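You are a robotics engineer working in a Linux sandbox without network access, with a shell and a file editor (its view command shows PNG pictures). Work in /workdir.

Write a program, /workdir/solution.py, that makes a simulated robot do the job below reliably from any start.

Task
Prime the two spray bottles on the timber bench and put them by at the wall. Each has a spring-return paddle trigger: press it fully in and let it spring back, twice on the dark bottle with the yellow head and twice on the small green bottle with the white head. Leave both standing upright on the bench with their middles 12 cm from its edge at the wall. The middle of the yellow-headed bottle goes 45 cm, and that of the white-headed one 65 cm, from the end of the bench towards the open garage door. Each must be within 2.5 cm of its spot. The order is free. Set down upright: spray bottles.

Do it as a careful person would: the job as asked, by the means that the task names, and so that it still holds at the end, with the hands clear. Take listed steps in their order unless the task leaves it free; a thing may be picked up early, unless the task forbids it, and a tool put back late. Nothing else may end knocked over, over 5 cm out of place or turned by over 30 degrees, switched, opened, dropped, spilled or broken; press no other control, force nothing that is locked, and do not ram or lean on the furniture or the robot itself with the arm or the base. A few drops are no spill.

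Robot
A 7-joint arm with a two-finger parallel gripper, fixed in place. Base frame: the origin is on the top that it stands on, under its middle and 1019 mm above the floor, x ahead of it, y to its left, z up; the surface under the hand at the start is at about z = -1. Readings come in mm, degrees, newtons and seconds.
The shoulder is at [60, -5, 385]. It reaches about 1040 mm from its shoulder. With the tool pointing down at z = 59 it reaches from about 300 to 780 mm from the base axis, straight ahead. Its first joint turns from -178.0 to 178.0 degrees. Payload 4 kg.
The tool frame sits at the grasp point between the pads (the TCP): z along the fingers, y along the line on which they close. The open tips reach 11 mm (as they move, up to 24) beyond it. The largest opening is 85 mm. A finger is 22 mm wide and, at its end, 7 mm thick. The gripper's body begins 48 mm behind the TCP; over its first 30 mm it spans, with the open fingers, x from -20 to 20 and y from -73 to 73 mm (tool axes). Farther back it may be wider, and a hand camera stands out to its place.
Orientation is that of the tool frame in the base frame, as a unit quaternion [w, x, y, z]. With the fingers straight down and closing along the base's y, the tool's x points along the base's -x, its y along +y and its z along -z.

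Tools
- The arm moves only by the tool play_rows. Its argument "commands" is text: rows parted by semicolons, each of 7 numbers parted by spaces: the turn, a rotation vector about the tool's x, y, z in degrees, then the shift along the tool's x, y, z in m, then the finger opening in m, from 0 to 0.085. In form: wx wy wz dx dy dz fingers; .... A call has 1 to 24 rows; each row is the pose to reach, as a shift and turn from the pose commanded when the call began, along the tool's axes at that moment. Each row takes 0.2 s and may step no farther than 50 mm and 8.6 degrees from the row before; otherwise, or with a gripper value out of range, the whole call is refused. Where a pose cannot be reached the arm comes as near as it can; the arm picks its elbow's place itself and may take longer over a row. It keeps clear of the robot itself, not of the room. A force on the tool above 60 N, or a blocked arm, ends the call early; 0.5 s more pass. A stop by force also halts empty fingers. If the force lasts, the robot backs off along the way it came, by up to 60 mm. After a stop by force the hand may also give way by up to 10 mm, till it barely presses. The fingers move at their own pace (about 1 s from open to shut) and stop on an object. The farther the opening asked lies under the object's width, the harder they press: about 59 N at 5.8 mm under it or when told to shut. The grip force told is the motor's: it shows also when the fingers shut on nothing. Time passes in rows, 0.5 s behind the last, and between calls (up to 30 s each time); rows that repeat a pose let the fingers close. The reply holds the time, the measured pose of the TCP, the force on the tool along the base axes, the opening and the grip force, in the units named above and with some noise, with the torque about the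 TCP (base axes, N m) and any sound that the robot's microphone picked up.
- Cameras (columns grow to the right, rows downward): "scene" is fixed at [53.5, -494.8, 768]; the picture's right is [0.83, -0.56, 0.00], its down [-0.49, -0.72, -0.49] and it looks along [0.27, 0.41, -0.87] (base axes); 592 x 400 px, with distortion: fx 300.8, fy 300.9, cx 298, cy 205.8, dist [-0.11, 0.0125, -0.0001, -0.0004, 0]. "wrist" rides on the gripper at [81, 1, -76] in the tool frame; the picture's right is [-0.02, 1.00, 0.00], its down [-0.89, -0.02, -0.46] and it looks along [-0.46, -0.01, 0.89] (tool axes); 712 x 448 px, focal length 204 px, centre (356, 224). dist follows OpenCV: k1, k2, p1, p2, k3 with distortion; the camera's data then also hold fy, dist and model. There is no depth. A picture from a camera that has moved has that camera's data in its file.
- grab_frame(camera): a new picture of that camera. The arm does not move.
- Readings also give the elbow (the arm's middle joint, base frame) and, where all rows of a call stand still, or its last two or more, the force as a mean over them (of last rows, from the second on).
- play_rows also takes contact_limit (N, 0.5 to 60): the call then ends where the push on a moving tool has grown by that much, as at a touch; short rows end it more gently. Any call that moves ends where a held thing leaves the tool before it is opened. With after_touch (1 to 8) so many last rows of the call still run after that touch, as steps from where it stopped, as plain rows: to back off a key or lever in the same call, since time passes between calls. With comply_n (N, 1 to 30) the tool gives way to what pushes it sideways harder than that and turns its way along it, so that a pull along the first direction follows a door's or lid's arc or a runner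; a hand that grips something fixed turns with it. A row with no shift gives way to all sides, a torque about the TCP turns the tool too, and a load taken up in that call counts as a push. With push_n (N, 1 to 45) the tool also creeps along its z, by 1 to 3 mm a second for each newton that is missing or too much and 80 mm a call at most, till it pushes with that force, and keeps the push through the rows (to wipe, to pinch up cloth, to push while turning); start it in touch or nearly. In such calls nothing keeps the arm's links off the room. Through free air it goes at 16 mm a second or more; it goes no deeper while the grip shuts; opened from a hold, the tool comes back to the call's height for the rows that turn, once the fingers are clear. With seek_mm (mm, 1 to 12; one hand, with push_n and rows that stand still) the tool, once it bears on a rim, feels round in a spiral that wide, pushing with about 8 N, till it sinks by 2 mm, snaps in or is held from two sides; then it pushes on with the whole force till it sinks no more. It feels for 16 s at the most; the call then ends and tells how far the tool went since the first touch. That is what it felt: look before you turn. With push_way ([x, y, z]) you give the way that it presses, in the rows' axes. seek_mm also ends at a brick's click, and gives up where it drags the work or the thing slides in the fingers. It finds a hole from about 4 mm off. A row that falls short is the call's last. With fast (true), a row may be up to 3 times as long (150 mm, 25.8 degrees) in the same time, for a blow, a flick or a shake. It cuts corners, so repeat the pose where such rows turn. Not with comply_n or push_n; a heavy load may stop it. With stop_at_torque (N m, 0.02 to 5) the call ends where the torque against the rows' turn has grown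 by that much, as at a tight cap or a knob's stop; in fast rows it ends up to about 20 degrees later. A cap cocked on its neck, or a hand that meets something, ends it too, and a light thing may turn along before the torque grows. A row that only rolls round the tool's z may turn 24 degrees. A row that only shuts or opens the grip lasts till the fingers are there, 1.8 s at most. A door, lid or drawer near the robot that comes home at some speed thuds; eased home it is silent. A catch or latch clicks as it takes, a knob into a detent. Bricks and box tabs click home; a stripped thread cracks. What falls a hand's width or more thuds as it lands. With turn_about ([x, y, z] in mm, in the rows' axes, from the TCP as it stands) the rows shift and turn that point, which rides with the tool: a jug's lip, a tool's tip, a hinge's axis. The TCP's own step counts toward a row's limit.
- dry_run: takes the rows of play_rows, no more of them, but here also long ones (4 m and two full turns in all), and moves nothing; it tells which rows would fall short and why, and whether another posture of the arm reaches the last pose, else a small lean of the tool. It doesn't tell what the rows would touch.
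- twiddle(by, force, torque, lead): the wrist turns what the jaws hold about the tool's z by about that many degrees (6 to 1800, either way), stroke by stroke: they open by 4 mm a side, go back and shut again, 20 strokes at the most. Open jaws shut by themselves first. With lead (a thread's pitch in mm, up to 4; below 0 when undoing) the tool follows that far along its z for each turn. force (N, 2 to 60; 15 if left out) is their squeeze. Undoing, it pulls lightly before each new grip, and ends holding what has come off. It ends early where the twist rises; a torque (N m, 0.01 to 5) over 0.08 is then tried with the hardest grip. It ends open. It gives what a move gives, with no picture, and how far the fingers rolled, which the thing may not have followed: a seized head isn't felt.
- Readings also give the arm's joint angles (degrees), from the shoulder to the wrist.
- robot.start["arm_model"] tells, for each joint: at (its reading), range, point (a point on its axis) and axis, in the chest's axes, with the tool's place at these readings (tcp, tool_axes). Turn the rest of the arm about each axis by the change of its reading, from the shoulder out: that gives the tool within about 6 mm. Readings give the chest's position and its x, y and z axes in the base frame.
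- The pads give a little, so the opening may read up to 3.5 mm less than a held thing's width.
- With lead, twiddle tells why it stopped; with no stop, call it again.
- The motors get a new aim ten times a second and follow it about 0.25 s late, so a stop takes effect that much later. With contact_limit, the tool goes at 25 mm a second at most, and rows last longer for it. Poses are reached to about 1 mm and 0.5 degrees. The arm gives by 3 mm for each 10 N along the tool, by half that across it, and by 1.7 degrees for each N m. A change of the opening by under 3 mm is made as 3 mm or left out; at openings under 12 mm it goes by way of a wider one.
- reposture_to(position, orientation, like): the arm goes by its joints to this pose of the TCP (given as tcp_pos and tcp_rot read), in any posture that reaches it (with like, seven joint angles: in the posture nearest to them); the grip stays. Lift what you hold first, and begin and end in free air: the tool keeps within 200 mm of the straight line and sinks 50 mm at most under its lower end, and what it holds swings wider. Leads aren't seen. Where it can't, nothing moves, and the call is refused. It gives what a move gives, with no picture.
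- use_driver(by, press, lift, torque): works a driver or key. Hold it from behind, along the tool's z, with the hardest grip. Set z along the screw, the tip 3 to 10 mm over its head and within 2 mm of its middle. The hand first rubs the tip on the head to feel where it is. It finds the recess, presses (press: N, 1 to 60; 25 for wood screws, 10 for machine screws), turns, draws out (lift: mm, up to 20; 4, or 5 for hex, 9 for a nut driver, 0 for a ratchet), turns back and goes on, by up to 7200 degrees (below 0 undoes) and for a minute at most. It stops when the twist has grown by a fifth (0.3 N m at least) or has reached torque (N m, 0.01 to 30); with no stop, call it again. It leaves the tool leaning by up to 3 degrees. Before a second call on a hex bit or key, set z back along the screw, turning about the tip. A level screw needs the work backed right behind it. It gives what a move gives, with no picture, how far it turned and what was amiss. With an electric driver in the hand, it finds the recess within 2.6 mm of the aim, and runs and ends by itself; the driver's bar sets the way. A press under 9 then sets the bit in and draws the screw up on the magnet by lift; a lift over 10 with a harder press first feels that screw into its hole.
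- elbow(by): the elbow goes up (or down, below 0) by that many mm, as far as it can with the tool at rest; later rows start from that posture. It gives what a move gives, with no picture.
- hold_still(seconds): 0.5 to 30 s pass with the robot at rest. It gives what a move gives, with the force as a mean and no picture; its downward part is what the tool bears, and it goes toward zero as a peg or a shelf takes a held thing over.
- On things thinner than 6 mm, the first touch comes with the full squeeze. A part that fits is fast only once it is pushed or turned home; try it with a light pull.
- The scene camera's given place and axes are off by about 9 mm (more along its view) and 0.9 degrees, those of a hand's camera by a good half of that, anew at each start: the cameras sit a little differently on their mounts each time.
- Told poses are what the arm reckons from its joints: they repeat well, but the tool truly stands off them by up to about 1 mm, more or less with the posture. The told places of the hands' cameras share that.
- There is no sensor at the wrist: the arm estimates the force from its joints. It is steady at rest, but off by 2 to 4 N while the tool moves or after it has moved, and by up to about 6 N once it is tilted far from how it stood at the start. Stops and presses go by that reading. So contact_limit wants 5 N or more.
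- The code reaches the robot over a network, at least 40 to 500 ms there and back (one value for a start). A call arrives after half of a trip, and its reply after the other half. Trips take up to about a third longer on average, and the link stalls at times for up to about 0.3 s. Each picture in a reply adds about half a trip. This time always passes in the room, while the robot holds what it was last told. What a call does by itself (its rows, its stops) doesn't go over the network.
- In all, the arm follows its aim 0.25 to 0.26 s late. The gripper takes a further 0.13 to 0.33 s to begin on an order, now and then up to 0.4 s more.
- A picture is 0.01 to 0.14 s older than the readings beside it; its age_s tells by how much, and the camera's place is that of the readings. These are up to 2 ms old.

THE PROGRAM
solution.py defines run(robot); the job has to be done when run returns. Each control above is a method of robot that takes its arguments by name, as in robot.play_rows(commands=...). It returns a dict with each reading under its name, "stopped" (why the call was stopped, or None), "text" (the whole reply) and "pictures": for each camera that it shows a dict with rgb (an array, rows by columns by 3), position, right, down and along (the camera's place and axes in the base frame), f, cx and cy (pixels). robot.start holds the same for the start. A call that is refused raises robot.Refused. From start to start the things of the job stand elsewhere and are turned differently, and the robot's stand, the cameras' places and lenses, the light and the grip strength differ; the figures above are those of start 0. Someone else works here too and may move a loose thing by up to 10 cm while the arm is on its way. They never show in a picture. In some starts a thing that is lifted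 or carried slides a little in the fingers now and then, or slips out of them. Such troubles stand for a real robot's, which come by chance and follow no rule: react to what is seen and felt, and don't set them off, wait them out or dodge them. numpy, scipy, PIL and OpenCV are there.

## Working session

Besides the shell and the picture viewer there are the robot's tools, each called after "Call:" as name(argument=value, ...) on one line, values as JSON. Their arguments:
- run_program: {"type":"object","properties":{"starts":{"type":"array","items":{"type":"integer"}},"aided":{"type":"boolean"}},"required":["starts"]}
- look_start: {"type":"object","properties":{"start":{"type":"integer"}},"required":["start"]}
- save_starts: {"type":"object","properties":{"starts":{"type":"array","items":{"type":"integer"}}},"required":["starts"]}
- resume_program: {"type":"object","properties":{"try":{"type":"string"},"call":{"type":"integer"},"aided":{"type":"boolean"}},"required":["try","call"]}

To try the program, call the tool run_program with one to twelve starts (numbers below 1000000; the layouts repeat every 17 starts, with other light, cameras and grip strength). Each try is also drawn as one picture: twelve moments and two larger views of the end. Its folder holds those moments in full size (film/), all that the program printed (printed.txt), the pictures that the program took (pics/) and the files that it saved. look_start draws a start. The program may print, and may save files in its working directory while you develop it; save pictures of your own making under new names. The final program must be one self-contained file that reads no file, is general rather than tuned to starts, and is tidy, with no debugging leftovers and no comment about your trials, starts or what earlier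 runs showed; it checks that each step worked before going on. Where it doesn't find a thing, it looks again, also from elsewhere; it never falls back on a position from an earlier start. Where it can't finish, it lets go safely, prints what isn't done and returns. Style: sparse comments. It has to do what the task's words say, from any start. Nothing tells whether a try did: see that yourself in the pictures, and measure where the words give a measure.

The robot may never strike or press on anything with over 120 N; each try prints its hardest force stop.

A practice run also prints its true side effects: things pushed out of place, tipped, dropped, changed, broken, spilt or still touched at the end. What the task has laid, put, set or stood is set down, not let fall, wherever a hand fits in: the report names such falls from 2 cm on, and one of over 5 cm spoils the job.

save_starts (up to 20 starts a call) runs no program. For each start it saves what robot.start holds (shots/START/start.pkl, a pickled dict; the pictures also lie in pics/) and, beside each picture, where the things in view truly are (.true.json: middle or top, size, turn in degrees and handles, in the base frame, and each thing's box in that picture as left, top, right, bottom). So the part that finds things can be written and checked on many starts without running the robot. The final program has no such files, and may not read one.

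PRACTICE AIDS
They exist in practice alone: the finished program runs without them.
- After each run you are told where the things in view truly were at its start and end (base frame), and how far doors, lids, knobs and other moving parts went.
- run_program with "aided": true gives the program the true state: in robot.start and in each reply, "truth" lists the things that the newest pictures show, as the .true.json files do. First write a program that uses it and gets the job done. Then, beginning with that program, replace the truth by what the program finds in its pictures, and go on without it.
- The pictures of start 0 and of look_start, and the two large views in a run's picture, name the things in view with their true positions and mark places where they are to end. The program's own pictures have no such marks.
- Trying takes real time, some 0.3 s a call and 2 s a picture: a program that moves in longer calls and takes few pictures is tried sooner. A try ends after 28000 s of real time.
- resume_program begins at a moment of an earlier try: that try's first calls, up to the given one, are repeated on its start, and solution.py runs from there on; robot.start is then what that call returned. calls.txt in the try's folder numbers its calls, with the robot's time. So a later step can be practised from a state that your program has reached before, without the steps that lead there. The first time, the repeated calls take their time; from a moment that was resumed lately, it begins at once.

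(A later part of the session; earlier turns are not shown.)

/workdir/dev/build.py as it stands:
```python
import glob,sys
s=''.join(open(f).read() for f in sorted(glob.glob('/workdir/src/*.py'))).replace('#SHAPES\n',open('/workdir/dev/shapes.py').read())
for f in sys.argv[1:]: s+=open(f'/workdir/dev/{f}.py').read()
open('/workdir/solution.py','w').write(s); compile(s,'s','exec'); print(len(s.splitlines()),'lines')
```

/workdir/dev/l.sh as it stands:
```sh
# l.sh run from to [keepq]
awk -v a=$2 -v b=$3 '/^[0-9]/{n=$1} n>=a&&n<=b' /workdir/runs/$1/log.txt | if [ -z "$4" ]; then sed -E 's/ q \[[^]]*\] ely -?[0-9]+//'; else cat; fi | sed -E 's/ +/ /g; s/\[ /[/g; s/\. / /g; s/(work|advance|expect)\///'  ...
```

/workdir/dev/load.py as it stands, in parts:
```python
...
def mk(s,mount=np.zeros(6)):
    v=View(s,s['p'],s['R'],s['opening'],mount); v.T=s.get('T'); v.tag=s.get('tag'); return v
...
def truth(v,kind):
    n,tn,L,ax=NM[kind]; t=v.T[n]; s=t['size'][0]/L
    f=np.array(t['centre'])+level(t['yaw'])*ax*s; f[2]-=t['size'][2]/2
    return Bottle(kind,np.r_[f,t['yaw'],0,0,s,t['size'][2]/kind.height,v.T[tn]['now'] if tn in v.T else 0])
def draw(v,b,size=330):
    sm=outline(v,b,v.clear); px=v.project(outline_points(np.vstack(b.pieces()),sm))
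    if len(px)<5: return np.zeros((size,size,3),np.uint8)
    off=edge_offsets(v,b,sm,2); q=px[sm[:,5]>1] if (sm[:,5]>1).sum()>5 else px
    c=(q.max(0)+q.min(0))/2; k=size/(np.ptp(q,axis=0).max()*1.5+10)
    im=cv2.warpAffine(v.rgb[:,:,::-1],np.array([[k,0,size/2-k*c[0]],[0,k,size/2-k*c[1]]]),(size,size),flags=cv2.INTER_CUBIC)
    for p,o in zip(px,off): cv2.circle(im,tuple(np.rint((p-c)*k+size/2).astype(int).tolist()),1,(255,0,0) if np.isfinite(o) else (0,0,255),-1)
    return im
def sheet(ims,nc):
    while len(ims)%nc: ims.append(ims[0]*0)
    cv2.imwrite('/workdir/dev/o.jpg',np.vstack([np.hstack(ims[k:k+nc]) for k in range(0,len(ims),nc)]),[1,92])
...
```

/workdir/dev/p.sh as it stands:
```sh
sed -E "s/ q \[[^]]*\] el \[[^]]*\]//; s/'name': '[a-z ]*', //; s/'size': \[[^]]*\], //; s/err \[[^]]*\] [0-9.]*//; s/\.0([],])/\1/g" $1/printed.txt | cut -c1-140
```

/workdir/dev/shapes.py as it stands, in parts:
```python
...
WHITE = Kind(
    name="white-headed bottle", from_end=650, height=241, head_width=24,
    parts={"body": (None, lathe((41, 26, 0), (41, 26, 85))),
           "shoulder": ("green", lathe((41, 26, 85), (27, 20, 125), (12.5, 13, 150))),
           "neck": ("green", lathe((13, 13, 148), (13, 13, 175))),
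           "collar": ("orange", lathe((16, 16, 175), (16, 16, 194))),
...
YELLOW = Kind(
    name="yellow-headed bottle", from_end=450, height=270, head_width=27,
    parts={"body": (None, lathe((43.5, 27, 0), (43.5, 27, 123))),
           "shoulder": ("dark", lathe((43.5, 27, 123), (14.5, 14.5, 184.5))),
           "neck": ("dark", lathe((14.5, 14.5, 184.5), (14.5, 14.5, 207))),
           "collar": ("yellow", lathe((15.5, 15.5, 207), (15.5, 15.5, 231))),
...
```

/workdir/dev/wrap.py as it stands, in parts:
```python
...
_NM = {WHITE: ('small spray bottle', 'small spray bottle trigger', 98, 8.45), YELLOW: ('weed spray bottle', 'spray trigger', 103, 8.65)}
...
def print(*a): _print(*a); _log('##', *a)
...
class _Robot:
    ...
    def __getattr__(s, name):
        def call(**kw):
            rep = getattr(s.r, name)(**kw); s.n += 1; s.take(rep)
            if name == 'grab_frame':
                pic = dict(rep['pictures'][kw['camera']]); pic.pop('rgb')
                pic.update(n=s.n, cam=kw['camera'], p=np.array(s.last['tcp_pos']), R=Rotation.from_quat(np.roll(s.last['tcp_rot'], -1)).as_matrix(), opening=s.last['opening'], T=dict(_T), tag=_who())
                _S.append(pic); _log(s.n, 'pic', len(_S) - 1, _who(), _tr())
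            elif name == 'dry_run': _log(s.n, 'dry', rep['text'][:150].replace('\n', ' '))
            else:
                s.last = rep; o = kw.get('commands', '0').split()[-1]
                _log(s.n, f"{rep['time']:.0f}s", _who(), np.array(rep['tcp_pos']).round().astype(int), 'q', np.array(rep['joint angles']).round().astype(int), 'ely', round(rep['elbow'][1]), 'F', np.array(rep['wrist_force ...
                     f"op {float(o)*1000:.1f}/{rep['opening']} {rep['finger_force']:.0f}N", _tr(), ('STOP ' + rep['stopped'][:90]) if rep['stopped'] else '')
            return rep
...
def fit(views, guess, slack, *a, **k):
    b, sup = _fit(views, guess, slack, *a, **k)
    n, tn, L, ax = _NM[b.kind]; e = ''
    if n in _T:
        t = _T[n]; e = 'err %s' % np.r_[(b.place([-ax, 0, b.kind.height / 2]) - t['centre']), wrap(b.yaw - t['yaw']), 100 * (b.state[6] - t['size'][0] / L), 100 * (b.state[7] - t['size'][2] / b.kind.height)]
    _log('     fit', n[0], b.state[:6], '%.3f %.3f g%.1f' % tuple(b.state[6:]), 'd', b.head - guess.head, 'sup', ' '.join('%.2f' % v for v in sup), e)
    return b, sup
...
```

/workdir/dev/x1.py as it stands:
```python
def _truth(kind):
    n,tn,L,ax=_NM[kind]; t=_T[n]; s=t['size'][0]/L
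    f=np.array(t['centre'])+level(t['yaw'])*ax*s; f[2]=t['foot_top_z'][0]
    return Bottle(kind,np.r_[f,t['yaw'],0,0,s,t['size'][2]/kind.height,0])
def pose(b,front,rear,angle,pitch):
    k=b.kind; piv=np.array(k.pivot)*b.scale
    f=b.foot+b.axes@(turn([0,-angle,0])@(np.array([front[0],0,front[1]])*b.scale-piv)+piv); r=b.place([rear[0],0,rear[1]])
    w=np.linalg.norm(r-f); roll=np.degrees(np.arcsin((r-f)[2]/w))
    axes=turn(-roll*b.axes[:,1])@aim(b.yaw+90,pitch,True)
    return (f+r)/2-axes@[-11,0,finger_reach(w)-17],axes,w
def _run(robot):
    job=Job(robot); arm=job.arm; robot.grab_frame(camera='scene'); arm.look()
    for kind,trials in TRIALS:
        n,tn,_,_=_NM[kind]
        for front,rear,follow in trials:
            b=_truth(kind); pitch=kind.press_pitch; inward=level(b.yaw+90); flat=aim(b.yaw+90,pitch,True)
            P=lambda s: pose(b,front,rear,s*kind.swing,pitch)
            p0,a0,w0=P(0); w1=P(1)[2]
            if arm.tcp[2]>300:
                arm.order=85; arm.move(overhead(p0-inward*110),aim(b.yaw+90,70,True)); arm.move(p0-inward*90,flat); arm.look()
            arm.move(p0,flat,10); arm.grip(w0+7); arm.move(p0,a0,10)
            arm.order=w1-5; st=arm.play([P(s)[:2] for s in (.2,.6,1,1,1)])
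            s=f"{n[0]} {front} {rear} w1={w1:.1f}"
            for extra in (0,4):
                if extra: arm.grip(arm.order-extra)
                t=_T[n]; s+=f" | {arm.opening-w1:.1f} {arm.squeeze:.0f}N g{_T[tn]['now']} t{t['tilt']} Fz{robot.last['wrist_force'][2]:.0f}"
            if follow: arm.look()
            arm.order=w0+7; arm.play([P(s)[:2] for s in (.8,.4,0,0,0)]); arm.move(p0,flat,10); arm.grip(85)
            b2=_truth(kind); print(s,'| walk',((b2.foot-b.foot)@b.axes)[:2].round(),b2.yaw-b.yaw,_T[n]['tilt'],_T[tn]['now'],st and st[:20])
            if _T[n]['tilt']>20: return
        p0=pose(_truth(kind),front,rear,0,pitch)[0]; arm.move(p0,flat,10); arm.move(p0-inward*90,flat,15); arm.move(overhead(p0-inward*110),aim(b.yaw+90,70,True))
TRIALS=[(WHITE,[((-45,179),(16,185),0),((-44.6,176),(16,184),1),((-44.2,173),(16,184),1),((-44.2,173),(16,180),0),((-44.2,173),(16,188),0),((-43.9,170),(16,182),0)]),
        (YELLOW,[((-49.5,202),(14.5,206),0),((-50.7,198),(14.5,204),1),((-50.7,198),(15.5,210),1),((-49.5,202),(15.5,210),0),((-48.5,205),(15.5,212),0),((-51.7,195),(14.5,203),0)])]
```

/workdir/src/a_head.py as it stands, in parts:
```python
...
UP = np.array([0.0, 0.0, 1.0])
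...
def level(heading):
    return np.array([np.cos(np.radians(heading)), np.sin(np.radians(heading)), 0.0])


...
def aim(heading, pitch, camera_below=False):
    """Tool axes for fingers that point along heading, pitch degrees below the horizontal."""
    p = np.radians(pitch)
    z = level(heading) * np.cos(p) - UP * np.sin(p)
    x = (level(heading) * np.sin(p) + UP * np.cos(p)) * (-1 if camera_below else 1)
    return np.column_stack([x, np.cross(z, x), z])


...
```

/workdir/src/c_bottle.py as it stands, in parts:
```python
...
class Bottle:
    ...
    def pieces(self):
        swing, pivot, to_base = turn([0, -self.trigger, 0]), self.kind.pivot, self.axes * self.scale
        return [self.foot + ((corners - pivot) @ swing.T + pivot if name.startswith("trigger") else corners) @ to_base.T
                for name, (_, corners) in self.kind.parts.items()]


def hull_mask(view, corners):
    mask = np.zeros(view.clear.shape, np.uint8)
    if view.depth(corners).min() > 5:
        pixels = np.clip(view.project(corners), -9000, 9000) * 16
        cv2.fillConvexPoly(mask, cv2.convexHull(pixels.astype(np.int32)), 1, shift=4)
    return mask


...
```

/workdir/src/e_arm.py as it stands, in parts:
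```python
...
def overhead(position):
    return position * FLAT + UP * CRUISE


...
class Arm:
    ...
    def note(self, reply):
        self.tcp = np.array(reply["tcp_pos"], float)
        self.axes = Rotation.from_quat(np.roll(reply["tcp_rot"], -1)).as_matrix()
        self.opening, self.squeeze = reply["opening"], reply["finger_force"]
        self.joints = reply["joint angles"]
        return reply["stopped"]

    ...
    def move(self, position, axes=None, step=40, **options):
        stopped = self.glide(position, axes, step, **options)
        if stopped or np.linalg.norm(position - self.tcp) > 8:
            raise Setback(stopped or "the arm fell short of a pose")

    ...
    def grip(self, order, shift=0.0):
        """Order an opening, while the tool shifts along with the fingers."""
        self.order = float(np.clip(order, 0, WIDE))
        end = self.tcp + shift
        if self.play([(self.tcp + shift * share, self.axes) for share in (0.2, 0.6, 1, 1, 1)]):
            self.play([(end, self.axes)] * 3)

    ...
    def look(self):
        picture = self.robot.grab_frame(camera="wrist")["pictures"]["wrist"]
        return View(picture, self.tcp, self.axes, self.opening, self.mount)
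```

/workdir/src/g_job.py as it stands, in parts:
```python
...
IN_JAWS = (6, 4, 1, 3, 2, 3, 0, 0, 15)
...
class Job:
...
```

```bash
cd /workdir && sh dev/l.sh 013_start13 58 100 | sed -E 's/s\[[^w]*w\[/w[/' | cut -c1-120; ls runs/013_start13/pics | tail -12 | tr '\n' ' '; python3 - <<'E'
import cv2,glob,numpy as np
fs=sorted(glob.glob('runs/013_start13/pics/*wrist.png'))[-5:]
ims=[cv2.imread(f)[:, 130:580] for f in fs[:2]+fs[3:]]
F=sorted(glob.glob('runs/013_start13/film/*.png'))[-4:]
im2=[cv2.resize(cv2.imread(f)[60:330,330:600],(450,448)) for f in F]
cv2.imwrite('dev/o.jpg',np.vstack([np.hstack(ims),np.hstack(im2)]))
print(F)
E
```

```text
58 201s [450 96 400] F [0.9 0.3 -0.4] op 85.0/85.0 0N w[616 213 133] y-3 t0 z-7 g-0 
59 202s [603 98 400] F [0.9 -1.4 -0.6] op 85.0/85.0 0N w[616 213 133] y-3 t0 z-7 g-0 
60 205s [604 116 195] F [-1.2 0.8 -2.2] op 85.0/85.0 0N w[616 213 133] y-3 t0 z-7 g-0 
62 208s [608 208 194] F [-2.2 -0.2 0.6] op 85.0/85.0 0N w[616 213 133] y-3 t0 z-7 g-0 
63 210s [607 207 194] F [-2.4 0.2 1.2] op 66.8/67.1 0N w[615 212 133] y-3 t0 z-7 g-0 
64 212s [608 208 194] F [-3.2 -0.2 -1.8] op 66.8/67.1 1N w[616 212 133] y-3 t0 z-7 g-0 
65 214s [619 204 195] F [-0.8 0.7 0.4] op 36.7/42.5 48N w[612 214 136] y-3 t4 z-7 g24 
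66 216s [619 204 195] F [-0.9 0.6 0.4] op 32.7/42.5 79N w[612 214 136] y-3 t4 z-7 g24 
67 218s [608 208 195] F [-1.2 -0.8 2.2] op 66.8/66.7 0N w[621 212 133] y-3 t1 z-7 g-0 
68 219s [608 208 195] F [-1 -0.8 2.3] op 66.8/66.7 1N w[620 211 133] y-3 t1 z-7 g-0 
69 222s [608 208 194] F [-1.2 -0.9 -1.9] op 85.0/84.6 0N w[623 211 133] y-3 t0 z-7 g-0 
## w (-49.5, 202) (14.5, 206) w1=41.7 | 0.8 48N g24.0 t4 Fz0 | 0.8 79N g24.0 t4 Fz0 | walk [7 -2.] 0.0 0 -0.0 None
70 223s [615 206 190] F [-1 -1 -1.6] op 85.0/84.6 0N w[623 211 133] y-3 t0 z-7 g-0 
71 225s [615 206 190] F [-0.8 -1 -1.2] op 68.1/67.9 0N w[623 211 133] y-3 t0 z-7 g-0 
72 227s [615 205 191] F [-1 -0.1 -1.8] op 68.1/67.9 0N w[623 211 133] y-3 t0 z-7 g-0 
73 229s [627 202 192] F [-0.2 0 2.5] op 36.4/42.1 47N w[622 213 134] y-3 t2 z-7 g24 
74 231s [627 201 192] F [1 -1.8 2.7] op 32.4/42.1 78N w[622 212 134] y-4 t2 z-7 g24 
76 233s [615 207 192] F [0.3 0.1 2.4] op 68.1/68.6 1N w[628 213 134] y-3 t2 z-8 g-0 
77 235s [615 205 192] F [0.6 -0.3 3.5] op 68.1/68.6 2N w[627 210 134] y-3 t2 z-8 g-0 
78 237s [615 205 190] F [-1.3 0.3 -0.6] op 85.0/84.6 0N w[632 211 133] y-3 t0 z-7 g-0 
## w (-50.7, 198) (14.5, 204) w1=41.4 | 0.7 47N g24.0 t2 Fz2 | 0.7 78N g24.0 t2 Fz3 | walk [9 0.] 0.0 0 -0.0 None
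79 238s [625 206 194] F [-0.6 -0.3 -1.7] op 85.0/84.6 0N w[632 211 133] y-3 t0 z-7 g-0 
80 241s [625 206 194] F [-1.7 -0.6 -0.7] op 69.9/69.8 0N w[632 211 133] y-3 t0 z-7 g-0 
81 243s [625 206 194] F [-3.2 -0.3 -2.4] op 69.9/69.8 0N w[632 211 133] y-3 t0 z-7 g-0 
82 246s [636 202 196] F [-2.2 -0.8 -3.5] op 38.9/45.6 66N w[632 212 136] y-3 t1 z-4 g24 
83 248s [637 202 196] F [-2.3 -0.8 -3.6] op 35.0/45.6 66N w[632 212 136] y-3 t1 z-5 g24 
85 251s [626 205 194] F [-0.9 0.7 -0.9] op 69.9/70.6 0N w[649 208 135] y-3 t10 z-11 g-0 
86 253s [625 207 194] F [-1.6 0.9 1.1] op 69.9/70.6 1N w[644 207 135] y-4 t12 z-11 g-0 
87 255s [625 207 194] F [-1.6 0 -1.6] op 85.0/85.0 0N w[651 201 135] y-4 t9 z-11 g-0 
## w (-50.7, 198) (15.5, 210) w1=44.0 | 1.6 66N g23.6 t1 Fz-4 | 1.6 66N g23.6 t1 Fz-4 | walk [19 -9.] -1.0 9 -0.0 None
88 257s [644 197 192] F [-0.2 -0.5 0.2] op 85.0/85.0 0N w[665 194 134] y-4 t6 z-9 g-0 
89 259s [645 196 194] F [0.2 -0.6 0.4] op 68.1/68.2 1N w[660 197 135] y-4 t6 z-10 g-0 
90 261s [644 196 190] F [-1.7 1.3 -1.4] op 68.1/68.2 0N w[660 197 135] y-4 t6 z-10 g-0 
91 263s [654 192 193] F [-0.7 -0.9 0 ] op 38.4/41.7 32N w[656 199 134] y-4 t5 z-10 g24 
92 265s [654 192 193] F [-0.6 -0.7 -0.8] op 34.4/41.7 77N w[656 199 134] y-4 t5 z-9 g24 
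93 267s [643 196 192] F [-0.7 -0.2 0.7] op 68.1/68.2 0N w[664 196 135] y-5 t10 z-12 g-0 
94 269s [645 196 192] F [-1.1 0.6 1.3] op 68.1/68.2 0N w[662 195 135] y-5 t11 z-12 g-0 
95 271s [645 196 192] F [-2.3 -0.7 -0.9] op 85.0/85.0 0N w[670 188 135] y-5 t10 z-12 g-0 
## w (-49.5, 202) (15.5, 210) w1=43.4 | -1.7 32N g24.0 t5 Fz0 | -1.7 77N g24.0 t5 Fz-1 | walk [20 -12.] -1.0 10 -0.0 Non
96 273s [663 184 194] F [-0.7 0.3 -1.1] op 85.0/85.0 0N w[684 182 134] y-6 t8 z-9 g-0 
97 275s [663 183 194] F [-1.2 -0.6 1 ] op 67.1/67.1 1N w[677 187 134] y-6 t8 z-10 g-0 
98 277s [664 183 193] F [-0.8 0.2 -2.7] op 67.1/67.1 0N w[679 188 134] y-6 t7 z-10 g-0 
99 280s [672 179 194] F [-2.5 -1 -0.6] op 38.5/42.1 33N w[679 188 134] y-6 t7 z-10 g-0 
100 282s [672 179 194] F [-2.7 -0.6 -1 ] op 34.5/41.7 76N w[679 188 134] y-6 t7 z-10 g-0 
067_wrist.json 067_wrist.png 085_wrist.json 085_wrist.png 096_wrist.json 096_wrist.png 135_wrist.json 135_wrist.png 151_wrist.json 151_wrist.png 162_wrist.json 162_wrist.png ['runs/013_start13/film/08_177s.png', 'runs/013_start13/film/09_211s.png', 'runs/013_start13/film/10_263s.png', 'runs/013_start13/film/11_310s.png']
```

View /workdir/dev/o.jpg

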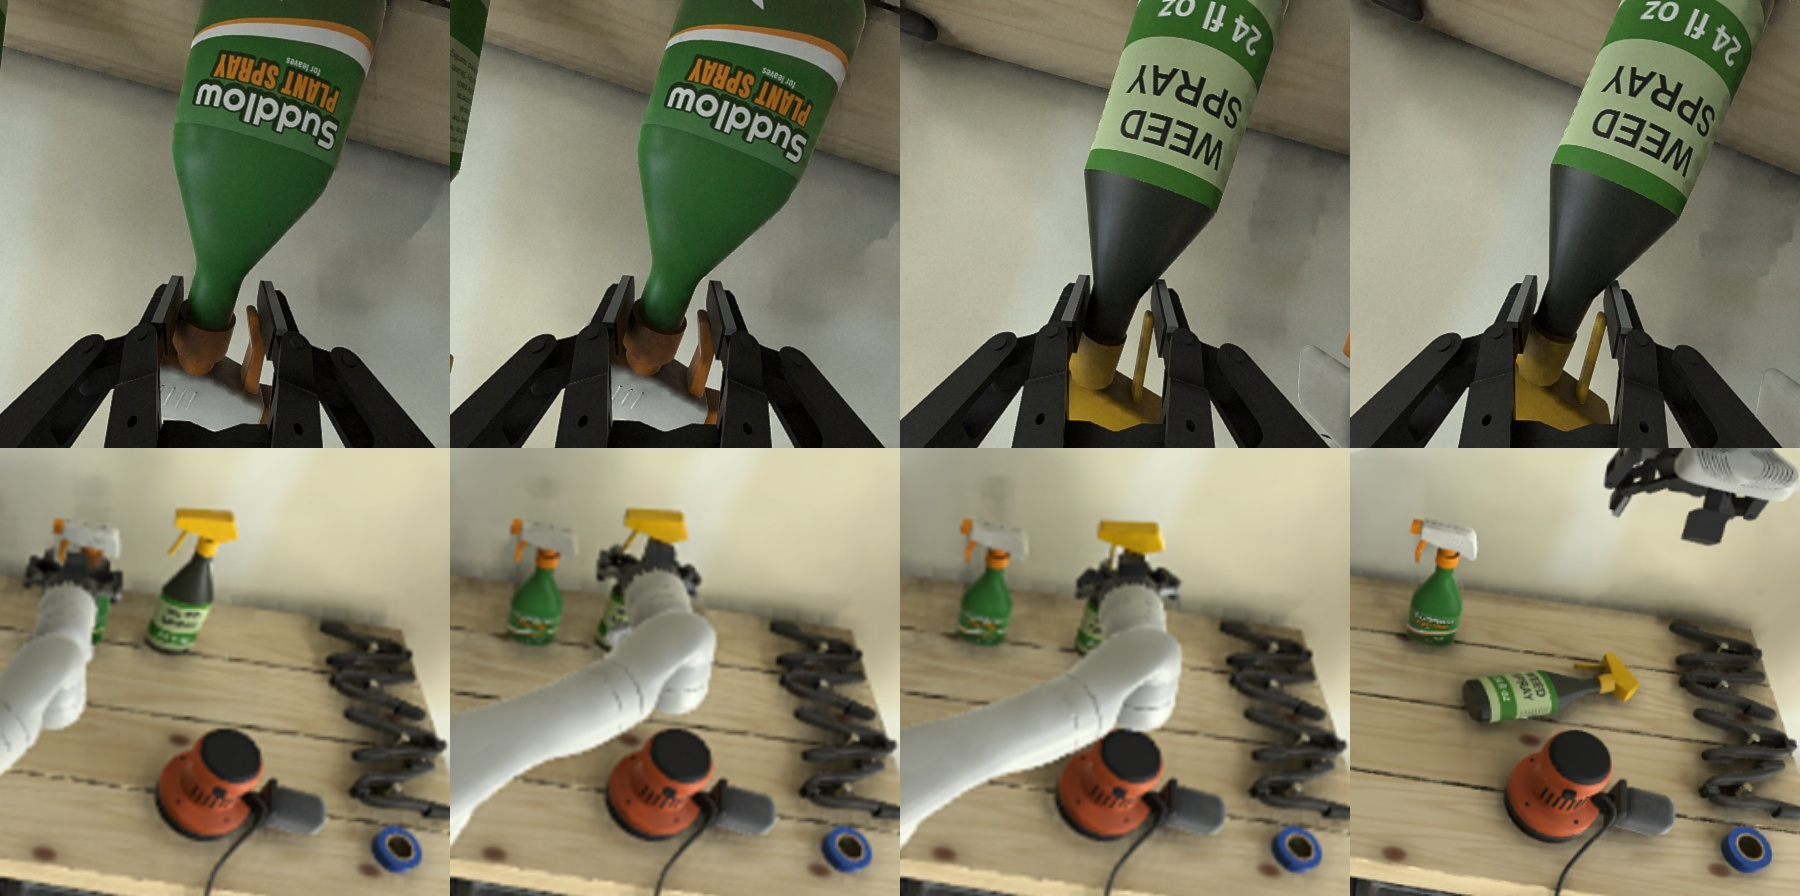

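```bash
cd /workdir && python3 - <<'E'
s=open('dev/x1.py').read()
s=s[:s.index('def _run')]+'''
def _run(robot):
    job=Job(robot); arm=job.arm; robot.grab_frame(camera='scene'); arm.look()
    for kind,trials in TRIALS:
        n,tn,_,_=_NM[kind]
        for front,rear,dz,mode,down in trials:
            b=_truth(kind); pitch=kind.press_pitch; inward=level(b.yaw+90); flat=aim(b.yaw+90,pitch,True)
            def P(s):
                p,a,w=pose(b,front,rear,s*kind.swing,pitch); return p+UP*(dz-down*s),a,w
            p0,a0,w0=P(0); w1=P(1)[2]
            if arm.tcp[2]>300:
                arm.order=85; arm.move(overhead(p0-inward*110),aim(b.yaw+90,70,True)); arm.move(p0-inward*90,flat); arm.look()
            arm.move(p0,flat,10); arm.grip(w0+6); arm.move(p0,a0,10)
            def play(seq):
                rows=[]
                for s,o in seq: arm.order=o; rows.append(arm.rows([P(np.clip(s,0,1))[:2]]))
                return arm.note(robot.play_rows(commands='; '.join(rows)))
            S=lambda w:(w0-w)/(w0-w1)
            if mode[0]=='f': st=play([(s,w1-5) for s in (.2,.6,1,1,1)])
            else: st=play([(S(w),w) for w in np.linspace(w0+2.5,w1-5,int((w0+7.5-w1)/3.2)+1) for _ in range(int(mode[0]))]+[(1,w1-5)]*2)
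            t=_T[n]; b1=_truth(kind)
            s=f"{n[0]} {front[1]} {rear[1]} dz{dz} {mode} d{down} | {arm.opening-w1:.1f} {arm.squeeze:.0f}N g{_T[tn]['now']} t{t['tilt']} {((b1.foot-b.foot)@b.axes).round()} Fz{robot.last['wrist_force'][2]:.0f}"
            if mode[1]=='f': st2=play([(s,w0+6) for s in (.8,.4,0,0,0)])
            else:
                ws=np.linspace(w1+2,w0+6,int((w0+4-w1)/3.2)+1)
                if mode[1]=='c': st2=[play([(S(w),w)]*2) for w in ws][0]
                else: st2=play([(S(w),w) for w in ws for _ in range(int(mode[1]))]+[(0,w0+6)]*2)
            s+=f" | t{_T[n]['tilt']}"
            arm.move(p0,flat,10); arm.grip(85)
            b2=_truth(kind); print(s,'walk',((b2.foot-b.foot)@b.axes)[:2].round(),b2.yaw-b.yaw,_T[n]['tilt'],(st or '')[:20],(st2 or '')[:20])
            if _T[n]['tilt']>2: arm.look(); robot.grab_frame(camera='scene'); return
        p0=pose(_truth(kind),front,rear,0,pitch)[0]; arm.move(p0,flat,10); arm.move(p0-inward*90,flat,15); arm.move(overhead(p0-inward*110),aim(b.yaw+90,70,True))
Y=((-50.7,198),(14.5,204)); W=((-44.4,174),(16,183))
TRIALS=[(YELLOW,[(*Y,0,m,d) for m,d in (('f1',0),('f2',0),('fc',0),('11',0),('22',0),('22',2))]+[(*Y,3,'22',0),(*Y,-3,'22',0),(*Y,5,'22',0)]),
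        (WHITE,[(*W,0,m,d) for m,d in (('f1',0),('f2',0),('fc',0),('11',0),('22',0),('22',2))]+[(*W,3,'22',0),(*W,-3,'22',0)])]
'''
open('dev/x2.py','w').write(s)
E
python3 dev/build.py wrap x2
```

```text
1127 lines
```

Call:
resume_program(try="runs/011_start3", call=46, aided=true)

```text
start 3: the program ran to its end; ended at 398 s after 146 calls; force stops 0; side effects: none; picture: runs/014_start3/film.png
truly, at the start (base frame, mm): 
truly, at the end (base frame, mm): spray trigger middle [602.0, 269.0, 215.0], turned to -0.0 degrees (shut 0.0, open 24.0); small spray bottle trigger middle [403.0, 232.0, 176.0], turned to -0.0 degrees (shut 0.0, open 20.0); weed spray bottle middle [635.0, 263.0, 131.0], turned -10.0 degrees; timber bench top top [404.0, 80.0, -9.0], turned 7.0 degrees; small spray bottle middle [433.0, 235.0, 107.0], turned 5.0 degrees; sander switch middle [698.0, -74.0, 111.0], slid to 0.0 (shut 0.0, open 12.0)
truly, parts that move: spray trigger turns from 0 (shut) to 24 (open) degrees: -0 at the start, -0 to 24 on the way, -0 at the end; small spray bottle trigger turns from 0 (shut) to 20 (open) degrees: -0 at the start, -0 to 20 on the way, -0 at the end; sander switch slides from 0 (shut) to 12 (open) mm: 0 at the start, 0 to 0 on the way, 0 at the end; sander pad turns from 0 (shut) to 360 (open) degrees: 0 at the start, 0 to 0 on the way, 0 at the end
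w 198 204 dz0 f1 d0 | 0.5 19N g24.0 t1 [1. 2. 0.] Fz4 | t0 walk [1. 1.] -1.0 0  
w 198 204 dz0 f2 d0 | 0.5 17N g24.0 t0 [1. 1. 0.] Fz3 | t0 walk [-1.  1.] 0.0 0  
w 198 204 dz0 fc d0 | 0.5 18N g24.0 t0 [1. 1. 0.] Fz4 | t0 walk [-1. -1.] -1.0 0  
w 198 204 dz0 11 d0 | 0.5 20N g24.0 t0 [1. 1. 0.] Fz8 | t0 walk [0. 0.] 0.0 0  
w 198 204 dz0 22 d0 | 0.5 18N g24.0 t1 [-1.  2.  0.] Fz3 | t0 walk [1. 0.] 0.0 0  
w 198 204 dz0 22 d2 | 0.5 19N g24.0 t0 [1. 2. 0.] Fz10 | t0 walk [2. 0.] -1.0 0  
w 198 204 dz3 22 d0 | 1.0 20N g24.0 t1 [-0.  2.  0.] Fz4 | t0 walk [1. 1.] -1.0 0  
w 198 204 dz-3 22 d0 | 0.1 18N g24.0 t0 [ 1. -0.  0.] Fz6 | t0 walk [-1. -0.] 0.0 0  
w 198 204 dz5 22 d0 | 0.5 20N g24.0 t0 [1. 2. 2.] Fz3 | t2 walk [8. 0.] -1.0 0  
s 174 183 dz0 f1 d0 | 0.3 18N g20.0 t1 [-2.  2.  0.] Fz6 | t0 walk [2. 1.] -1.0 0  
s 174 183 dz0 f2 d0 | -0.1 18N g20.0 t2 [-3.  1.  0.] Fz5 | t0 walk [0. 0.] 0.0 0  
s 174 183 dz0 fc d0 | 0.3 18N g20.0 t2 [-1.  2.  0.] Fz7 | t0 walk [0. 1.] 0.0 0  
s 174 183 dz0 11 d0 | 0.3 19N g20.0 t0 [0. 0. 0.] Fz5 | t0 walk [ 2. -1.] -1.0 0  
s 174 183 dz0 22 d0 | -0.1 19N g20.0 t1 [0. 0. 0.] Fz5 | t0 walk [-0.  0.] 1.0 0  
s 174 183 dz0 22 d2 | -1.0 20N g20.0 t1 [-2.  0.  0.] Fz7 | t0 walk [ 1. -0.] -1.0 0  
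s 174 183 dz3 22 d0 | 1.4 19N g20.0 t1 [-0. -1.  0.] Fz5 | t0 walk [ 1. -3.] 0.0 0  
s 174 183 dz-3 22 d0 | -1.9 19N g20.0 t1 [-1.  1.  0.] Fz4 | t0 walk [0. 0.] 0.0 0  
calls 146 pics 4 cpu 1
```

Call:
resume_program(try="runs/011_start13", call=46, aided=true)

```text
start 13: the program ran to its end; ended at 423 s after 145 calls; force stops 0; side effects: none; picture: runs/015_start13/film.png
truly, at the start (base frame, mm): spray trigger middle [743.0, 285.0, 217.0], turned to -0.0 degrees (shut 0.0, open 24.0); small spray bottle trigger middle [365.0, 149.0, 181.0], turned to -0.0 degrees (shut 0.0, open 20.0); weed spray bottle middle [774.0, 284.0, 133.0], turned -3.0 degrees; timber bench top top [375.0, 60.0, -7.0], turned 0.0 degrees; small spray bottle middle [396.0, 149.0, 111.0], turned 0.0 degrees; sander switch middle [649.0, -128.0, 113.0], slid to 0.0 (shut 0.0, open 12.0); orbital sander middle [710.0, -87.0, 71.0], turned -8.0 degrees; sander pad middle [662.0, -80.0, 0.0], turned to 0.0 degrees (shut 0.0, open 360.0)
truly, at the end (base frame, mm): spray trigger middle [592.0, 212.0, 217.0], turned to -0.0 degrees (shut 0.0, open 24.0); small spray bottle trigger middle [390.0, 208.0, 181.0], turned to -0.0 degrees (shut 0.0, open 20.0); weed spray bottle middle [624.0, 210.0, 133.0], turned -4.0 degrees; timber bench top top [375.0, 60.0, -7.0], turned 0.0 degrees; small spray bottle middle [421.0, 210.0, 111.0], turned 3.0 degrees; sander switch middle [649.0, -128.0, 113.0], slid to 0.0 (shut 0.0, open 12.0)
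truly, parts that move: spray trigger turns from 0 (shut) to 24 (open) degrees: -0 at the start, -0 to 24 on the way, -0 at the end; small spray bottle trigger turns from 0 (shut) to 20 (open) degrees: -0 at the start, -0 to 20 on the way, -0 at the end; sander switch slides from 0 (shut) to 12 (open) mm: 0 at the start, 0 to 0 on the way, 0 at the end; sander pad turns from 0 (shut) to 360 (open) degrees: 0 at the start, 0 to 0 on the way, 0 at the end
w 198 204 dz0 f1 d0 | 0.7 48N g24.0 t2 [-1.  1.  0.] Fz2 | t0 walk [1. 0.] 0.0 0  
w 198 204 dz0 f2 d0 | 1.1 48N g24.0 t2 [-1.  1.  0.] Fz3 | t0 walk [1. 0.] 0.0 0  
w 198 204 dz0 fc d0 | 0.7 48N g24.0 t2 [-1.  1.  0.] Fz0 | t0 walk [-1. -1.] 0.0 0  
w 198 204 dz0 11 d0 | 0.7 47N g24.0 t1 [-0. -0.  0.] Fz2 | t0 walk [1. 0.] 0.0 0  
w 198 204 dz0 22 d0 | 0.7 47N g24.0 t0 [-0. -0.  0.] Fz-2 | t0 walk [2. 0.] 0.0 0  
w 198 204 dz0 22 d2 | 0.3 48N g24.0 t0 [ 1. -0.  0.] Fz2 | t0 walk [-1. -0.] 0.0 0  
w 198 204 dz3 22 d0 | 0.7 47N g24.0 t1 [2. 1. 0.] Fz-1 | t1 walk [ 7. -2.] 0.0 0  
w 198 204 dz-3 22 d0 | 0.3 48N g24.0 t0 [-0. -0.  0.] Fz0 | t1 walk [-5. -0.] 0.0 0  
w 198 204 dz5 22 d0 | 2.7 78N g24.0 t1 [-0.  1.  0.] Fz-2 | t0 walk [3. 0.] -1.0 0  
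s 174 183 dz0 f1 d0 | 0.6 48N g20.0 t1 [-1.  0.  0.] Fz-1 | t0 walk [ 1. -1.] 0.0 0  
s 174 183 dz0 f2 d0 | 0.6 47N g20.0 t1 [-1.  1.  0.] Fz0 | t0 walk [-1. -1.] 1.0 0  
s 174 183 dz0 fc d0 | 0.6 48N g20.0 t2 [0. 2. 0.] Fz2 | t0 walk [1. 2.] 0.0 0  
s 174 183 dz0 11 d0 | 0.6 49N g20.0 t0 [0. 0. 0.] Fz-2 | t0 walk [1. 0.] 1.0 0  
s 174 183 dz0 22 d0 | 0.6 54N g20.0 t0 [0. 0. 0.] Fz-2 | t0 walk [ 1. -1.] -1.0 0  
s 174 183 dz0 22 d2 | 0.6 46N g20.0 t0 [0. 0. 0.] Fz4 | t0 walk [-1. -1.] 1.0 0  
s 174 183 dz3 22 d0 | 1.8 78N g20.0 t1 [0. 1. 0.] Fz-1 | t0 walk [0. 0.] 0.0 0  
s 174 183 dz-3 22 d0 | -0.9 38N g20.0 t1 [-1.  0.  0.] Fz0 | t0 walk [-0. -2.] 1.0 0  
calls 145 pics 4 cpu 1
```

```bash
cd /workdir && grep -hE "^(mid|edge|ramp)" runs/009*/printed.txt runs/010*/printed.txt | cut -c1-170; sh dev/p.sh runs/008_start8 | head -30; python3 - <<'E'
import cv2,glob,numpy as np,pickle
ims=[]
for r in ('011_start15','011_start13','011_start3'):
    M=pickle.load(open(f'runs/{r}/meta.pkl','rb')); S=[s for s in M['shots'] if s['p'][2]<200]
    for s in (S[0],S[2],S[-1],S[-2]):
        ims.append(cv2.imread(f"runs/{r}/pics/{s['n']:03d}_wrist.png")[150:,180:540])
cv2.imwrite('dev/o.jpg',np.vstack([np.hstack(ims[k:k+4]) for k in (0,4,8)]))
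E
```

```text
mid 18.0 18.5 9.3 None | 17 17 17 17 17 17 17 17 17 17 17 17 17 17 17 17 17 17 17 17 17 17 17 17 17 | [1. 2. 1.] 2
edge 21.5 12.9 7.5 None | 21 24 24 24 24 24 24 24 24 24 24 24 24 24 24 24 24 24 24 24 24 24 24 24 24 | [ 7. -4.  0.] 0
ramp 25.0 21.4 50.3 None | 24 24 24 24 | [ 1. -1.  0.] 0
ramp 25.0 21.4 50.2 None | 24 24 24 24 | [1. 0. 0.] 0
mid 8.0 10.0 13.3 None | 18 18 18 18 18 18 18 18 18 18 18 18 18 18 18 18 18 18 18 18 18 18 18 18 18 | [1. 0. 0.] 1
edge 11.5 10.9 14.3 None | 20 20 20 20 20 20 20 20 20 20 20 20 20 20 20 20 20 20 20 20 20 20 20 20 20 | [1. 0. 1.] 1
ramp 15.0 10.9 48.5 None | 20 20 20 20 | [2. 0. 1.] 1
ramp 15.0 10.9 52.1 None | 20 20 20 20 | [1. 1. 1.] 1
weed spray bottle 194 0 W 69.3 moved [0. 0. 0.] 0
 15.6 | 18:18.5 10N 19.1 | 21:21.4 11N 23.2 | 24:22.0 28N 24.0
   trig 24.0 [ 2. -1.  0.] 1 -1.0
   after [-3.  0.  0.] 0 0.0
   out [-3.  0.  0.] 0 0.0
weed spray bottle 198 0 W 69.3 moved [0. 0. 0.] 0
N 13.7 | 18:13.4 5N 12.9 | 21:21.4 22N 24.0 | 24:21.4 36N 24.0
   trig 24.0 [ 3. -1.  0.] 0 -1.0
   after [ 5. -4.  0.] 0 -1.0
   out [ 6. -5.  0.] 0 -1.0
weed spray bottle 203 0 W 69.3 moved [0. 0. 0.] 0
N 15.8 | 18:17.6 12N 18.5 | 21:16.1 5N 15.7 | 24:20.2 44N 24.0
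   trig 24.0 [ 3. -1.  0.] 0 -2.0
   after [ 5. -2.  0.] 0 -2.0
   out [ 5. -3.  0.] 0 -2.0
small spray bottle 177 0 W 65.3 moved [0. 0. 0.] 0
 11N 11.3 | 9:8.9 11N 15.0 | 12:1.7 4N -0.0 | 15:10.9 47N 20.0
   trig 20.0 [0. 1. 0.] 0 -1.0
   after [1. 0. 0.] 0 0.0
   out [1. 0. 0.] 0 0.0
small spray bottle 174 0 W 65.3 moved [0. 0. 0.] 0
10N 9.4 | 9:8.2 11N 12.9 | 12:12.1 20N 20.0 | 15:12.4 32N 20.0
   trig 20.0 [ 1. -1.  2.] 3 1.0
   after [-4. -2.  1.] 1 1.0
   out [-6. -2.  0.] 0 1.0
small spray bottle 180 0 W 65.3 moved [0. 0. 0.] 0
1N 11.2 | 9:8.5 12N 14.5 | 12:10.9 22N 20.0 | 15:10.9 53N 20.0
   trig 20.0 [2. 0. 1.] 1 0.0
   after [4. 0. 0.] 0 0.0
   out [4. 0. 0.] 0 0.0[ WARN:0@0.010] global loadsave.cpp:275 findDecoder imread_('runs/011_start15/pics/068_wrist.png'): can't open/read file: check file path/integrity
Traceback (most recent call last):
  File "<stdin>", line 6, in <module>
TypeError: 'NoneType' object is not subscriptable
```

View /workdir/dev/o.jpg

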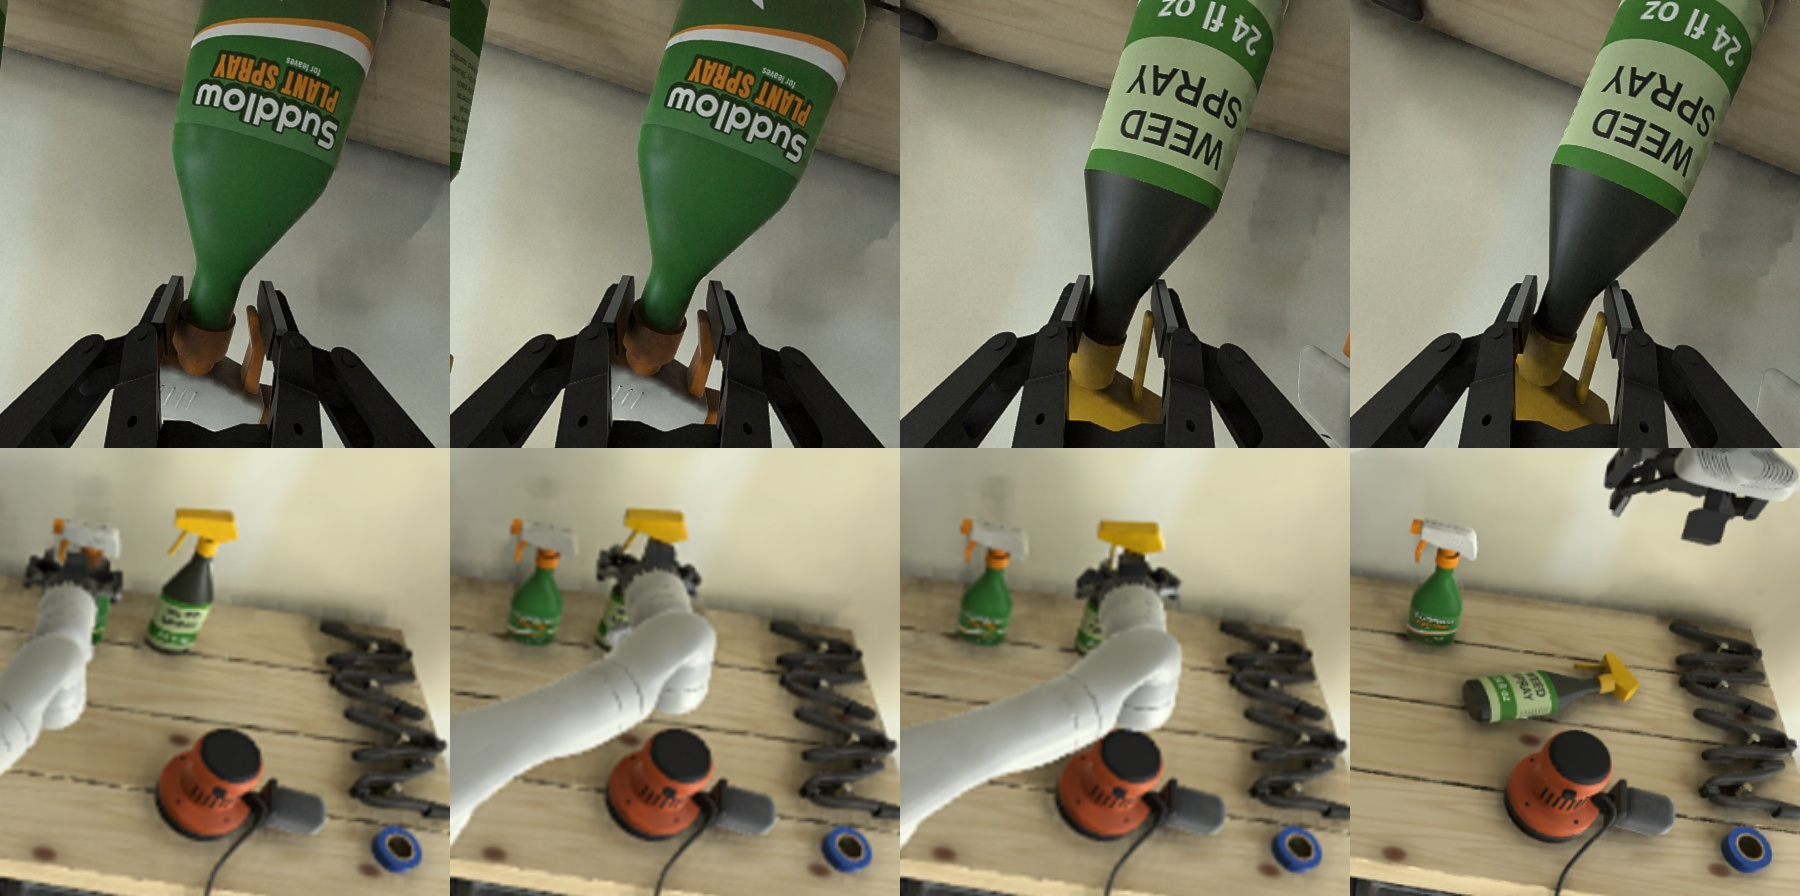

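```bash
cd /workdir && sed -i "s/s.n += 1; s.take(rep)/s.n += name != 'dry_run'; s.take(rep)/" dev/wrap.py && cat >> dev/load.py <<'E'
def load(r):
    M=pickle.load(open(f'/workdir/runs/{r}/meta.pkl','rb')); S=[s for s in M['shots'] if s['cam']=='wrist']
    fs=sorted(glob.glob(f'/workdir/runs/{r}/pics/*_wrist.png'))[-len(S):]
    V=[mk(dict(s,rgb=cv2.imread(f)[:,:,::-1]),M['mount']) for s,f in zip(S,fs)]
    for v,s in zip(V,S): v.n=s['n']
    return M,V
E
cat > dev/t7.py <<'E'
exec(open('dev/load.py').read())
ims=[]
for r in ('011_start15','011_start13','011_start3'):
    M,V=load(r); S=[v for v in V if v.tcp[2]<170]
    for v in (S[0],S[1],S[2],S[3]):
        T=truth(v,WHITE); b,s=fit([v],T,IN_JAWS); ims.append(draw(v,b,380)); print(r,s,end=' ')
        for (n,(c,_)),p in zip(WHITE.parts.items(),b.pieces()):
            m=cv2.erode(hull_mask(v,p)&v.clear,np.ones((3,3)))>0
            if m.sum()>5 and c: print(n[:4],np.median(cv2.cvtColor(v.smooth/255,cv2.COLOR_RGB2HSV)[m]*[1,100,100],0).astype(int),end='')
        print()
sheet(ims,4)
E
python3 dev/t7.py
```

```text
011_start15 [0.69] shou [133  42  33]neck [132  37  32]coll [34 64 49]stem [33 72 61]head [223   3  70]tail [34  6 54]nozz [32 57 47]trig [33 65 61]trig [32 60 59]
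011_start15 [0.7] shou [134  42  32]neck [132  39  27]coll [34 64 40]stem [33 73 57]head [223   3  68]tail [31 29 38]nozz [32 55 44]trig [32 64 55]trig [32 61 55]
011_start15 [0.36] shou [134  42  30]neck [129  45  21]coll [34 50 20]stem [32 66 31]head [31 53 26]tail [30 40 23]nozz [29 53 22]trig [31 57 40]trig [31 57 33]
011_start15 [0.69] shou [133  42  31]neck [132  38  31]coll [34 63 47]stem [33 72 58]head [224   3  68]tail [34  6 54]nozz [32 56 43]trig [32 64 58]trig [32 61 57]
011_start13 [0.75] shou [117  48  31]neck [116  46  31]coll [29 70 52]stem [28 75 61]head [81  5 66]tail [46 10 54]nozz [29 69 49]trig [28 70 59]trig [29 70 58]
011_start13 [0.78] shou [117  48  31]neck [116  48  26]coll [29 70 40]stem [28 76 56]head [84  5 66]tail [33 28 36]nozz [29 68 44]trig [28 69 56]trig [28 67 52]
011_start13 [0.47] shou [118  48  28]neck [112  54  18]coll [28 58 23]stem [27 69 30]head [27 58 24]tail [26 51 19]nozz [28 66 19]trig [27 62 38]trig [28 67 33]
011_start13 [0.48] shou [117  48  30]neck [116  58  21]coll [28 64 19]stem [27 65 22]head [28 44 22]tail [26 66 16]trig [28 74 35]trig [28 72 29]
011_start3 [0.74] shou [126  46  41]neck [125  43  38]coll [34 66 60]stem [33 75 71]head [144   5  83]tail [59 11 54]nozz [34 66 58]trig [33 71 70]trig [33 64 70]
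011_start3 [0.75] shou [126  45  42]neck [124  46  35]coll [34 67 56]stem [33 77 72]head [147   5  86]tail [44 18 55]nozz [34 60 54]trig [33 68 70]trig [33 66 64]
011_start3 [0.48] shou [126  45  38]neck [122  50  25]coll [33 54 30]stem [31 71 38]head [32 58 37]tail [31 45 27]trig [31 58 49]trig [33 63 44]
011_start3 [0.53] shou [125  46  41]neck [126  53  30]coll [32 61 26]stem [29 66 28]head [32 50 29]tail [30 60 21]nozz [40 20 61]trig [32 65 47]trig [32 58 42]
```

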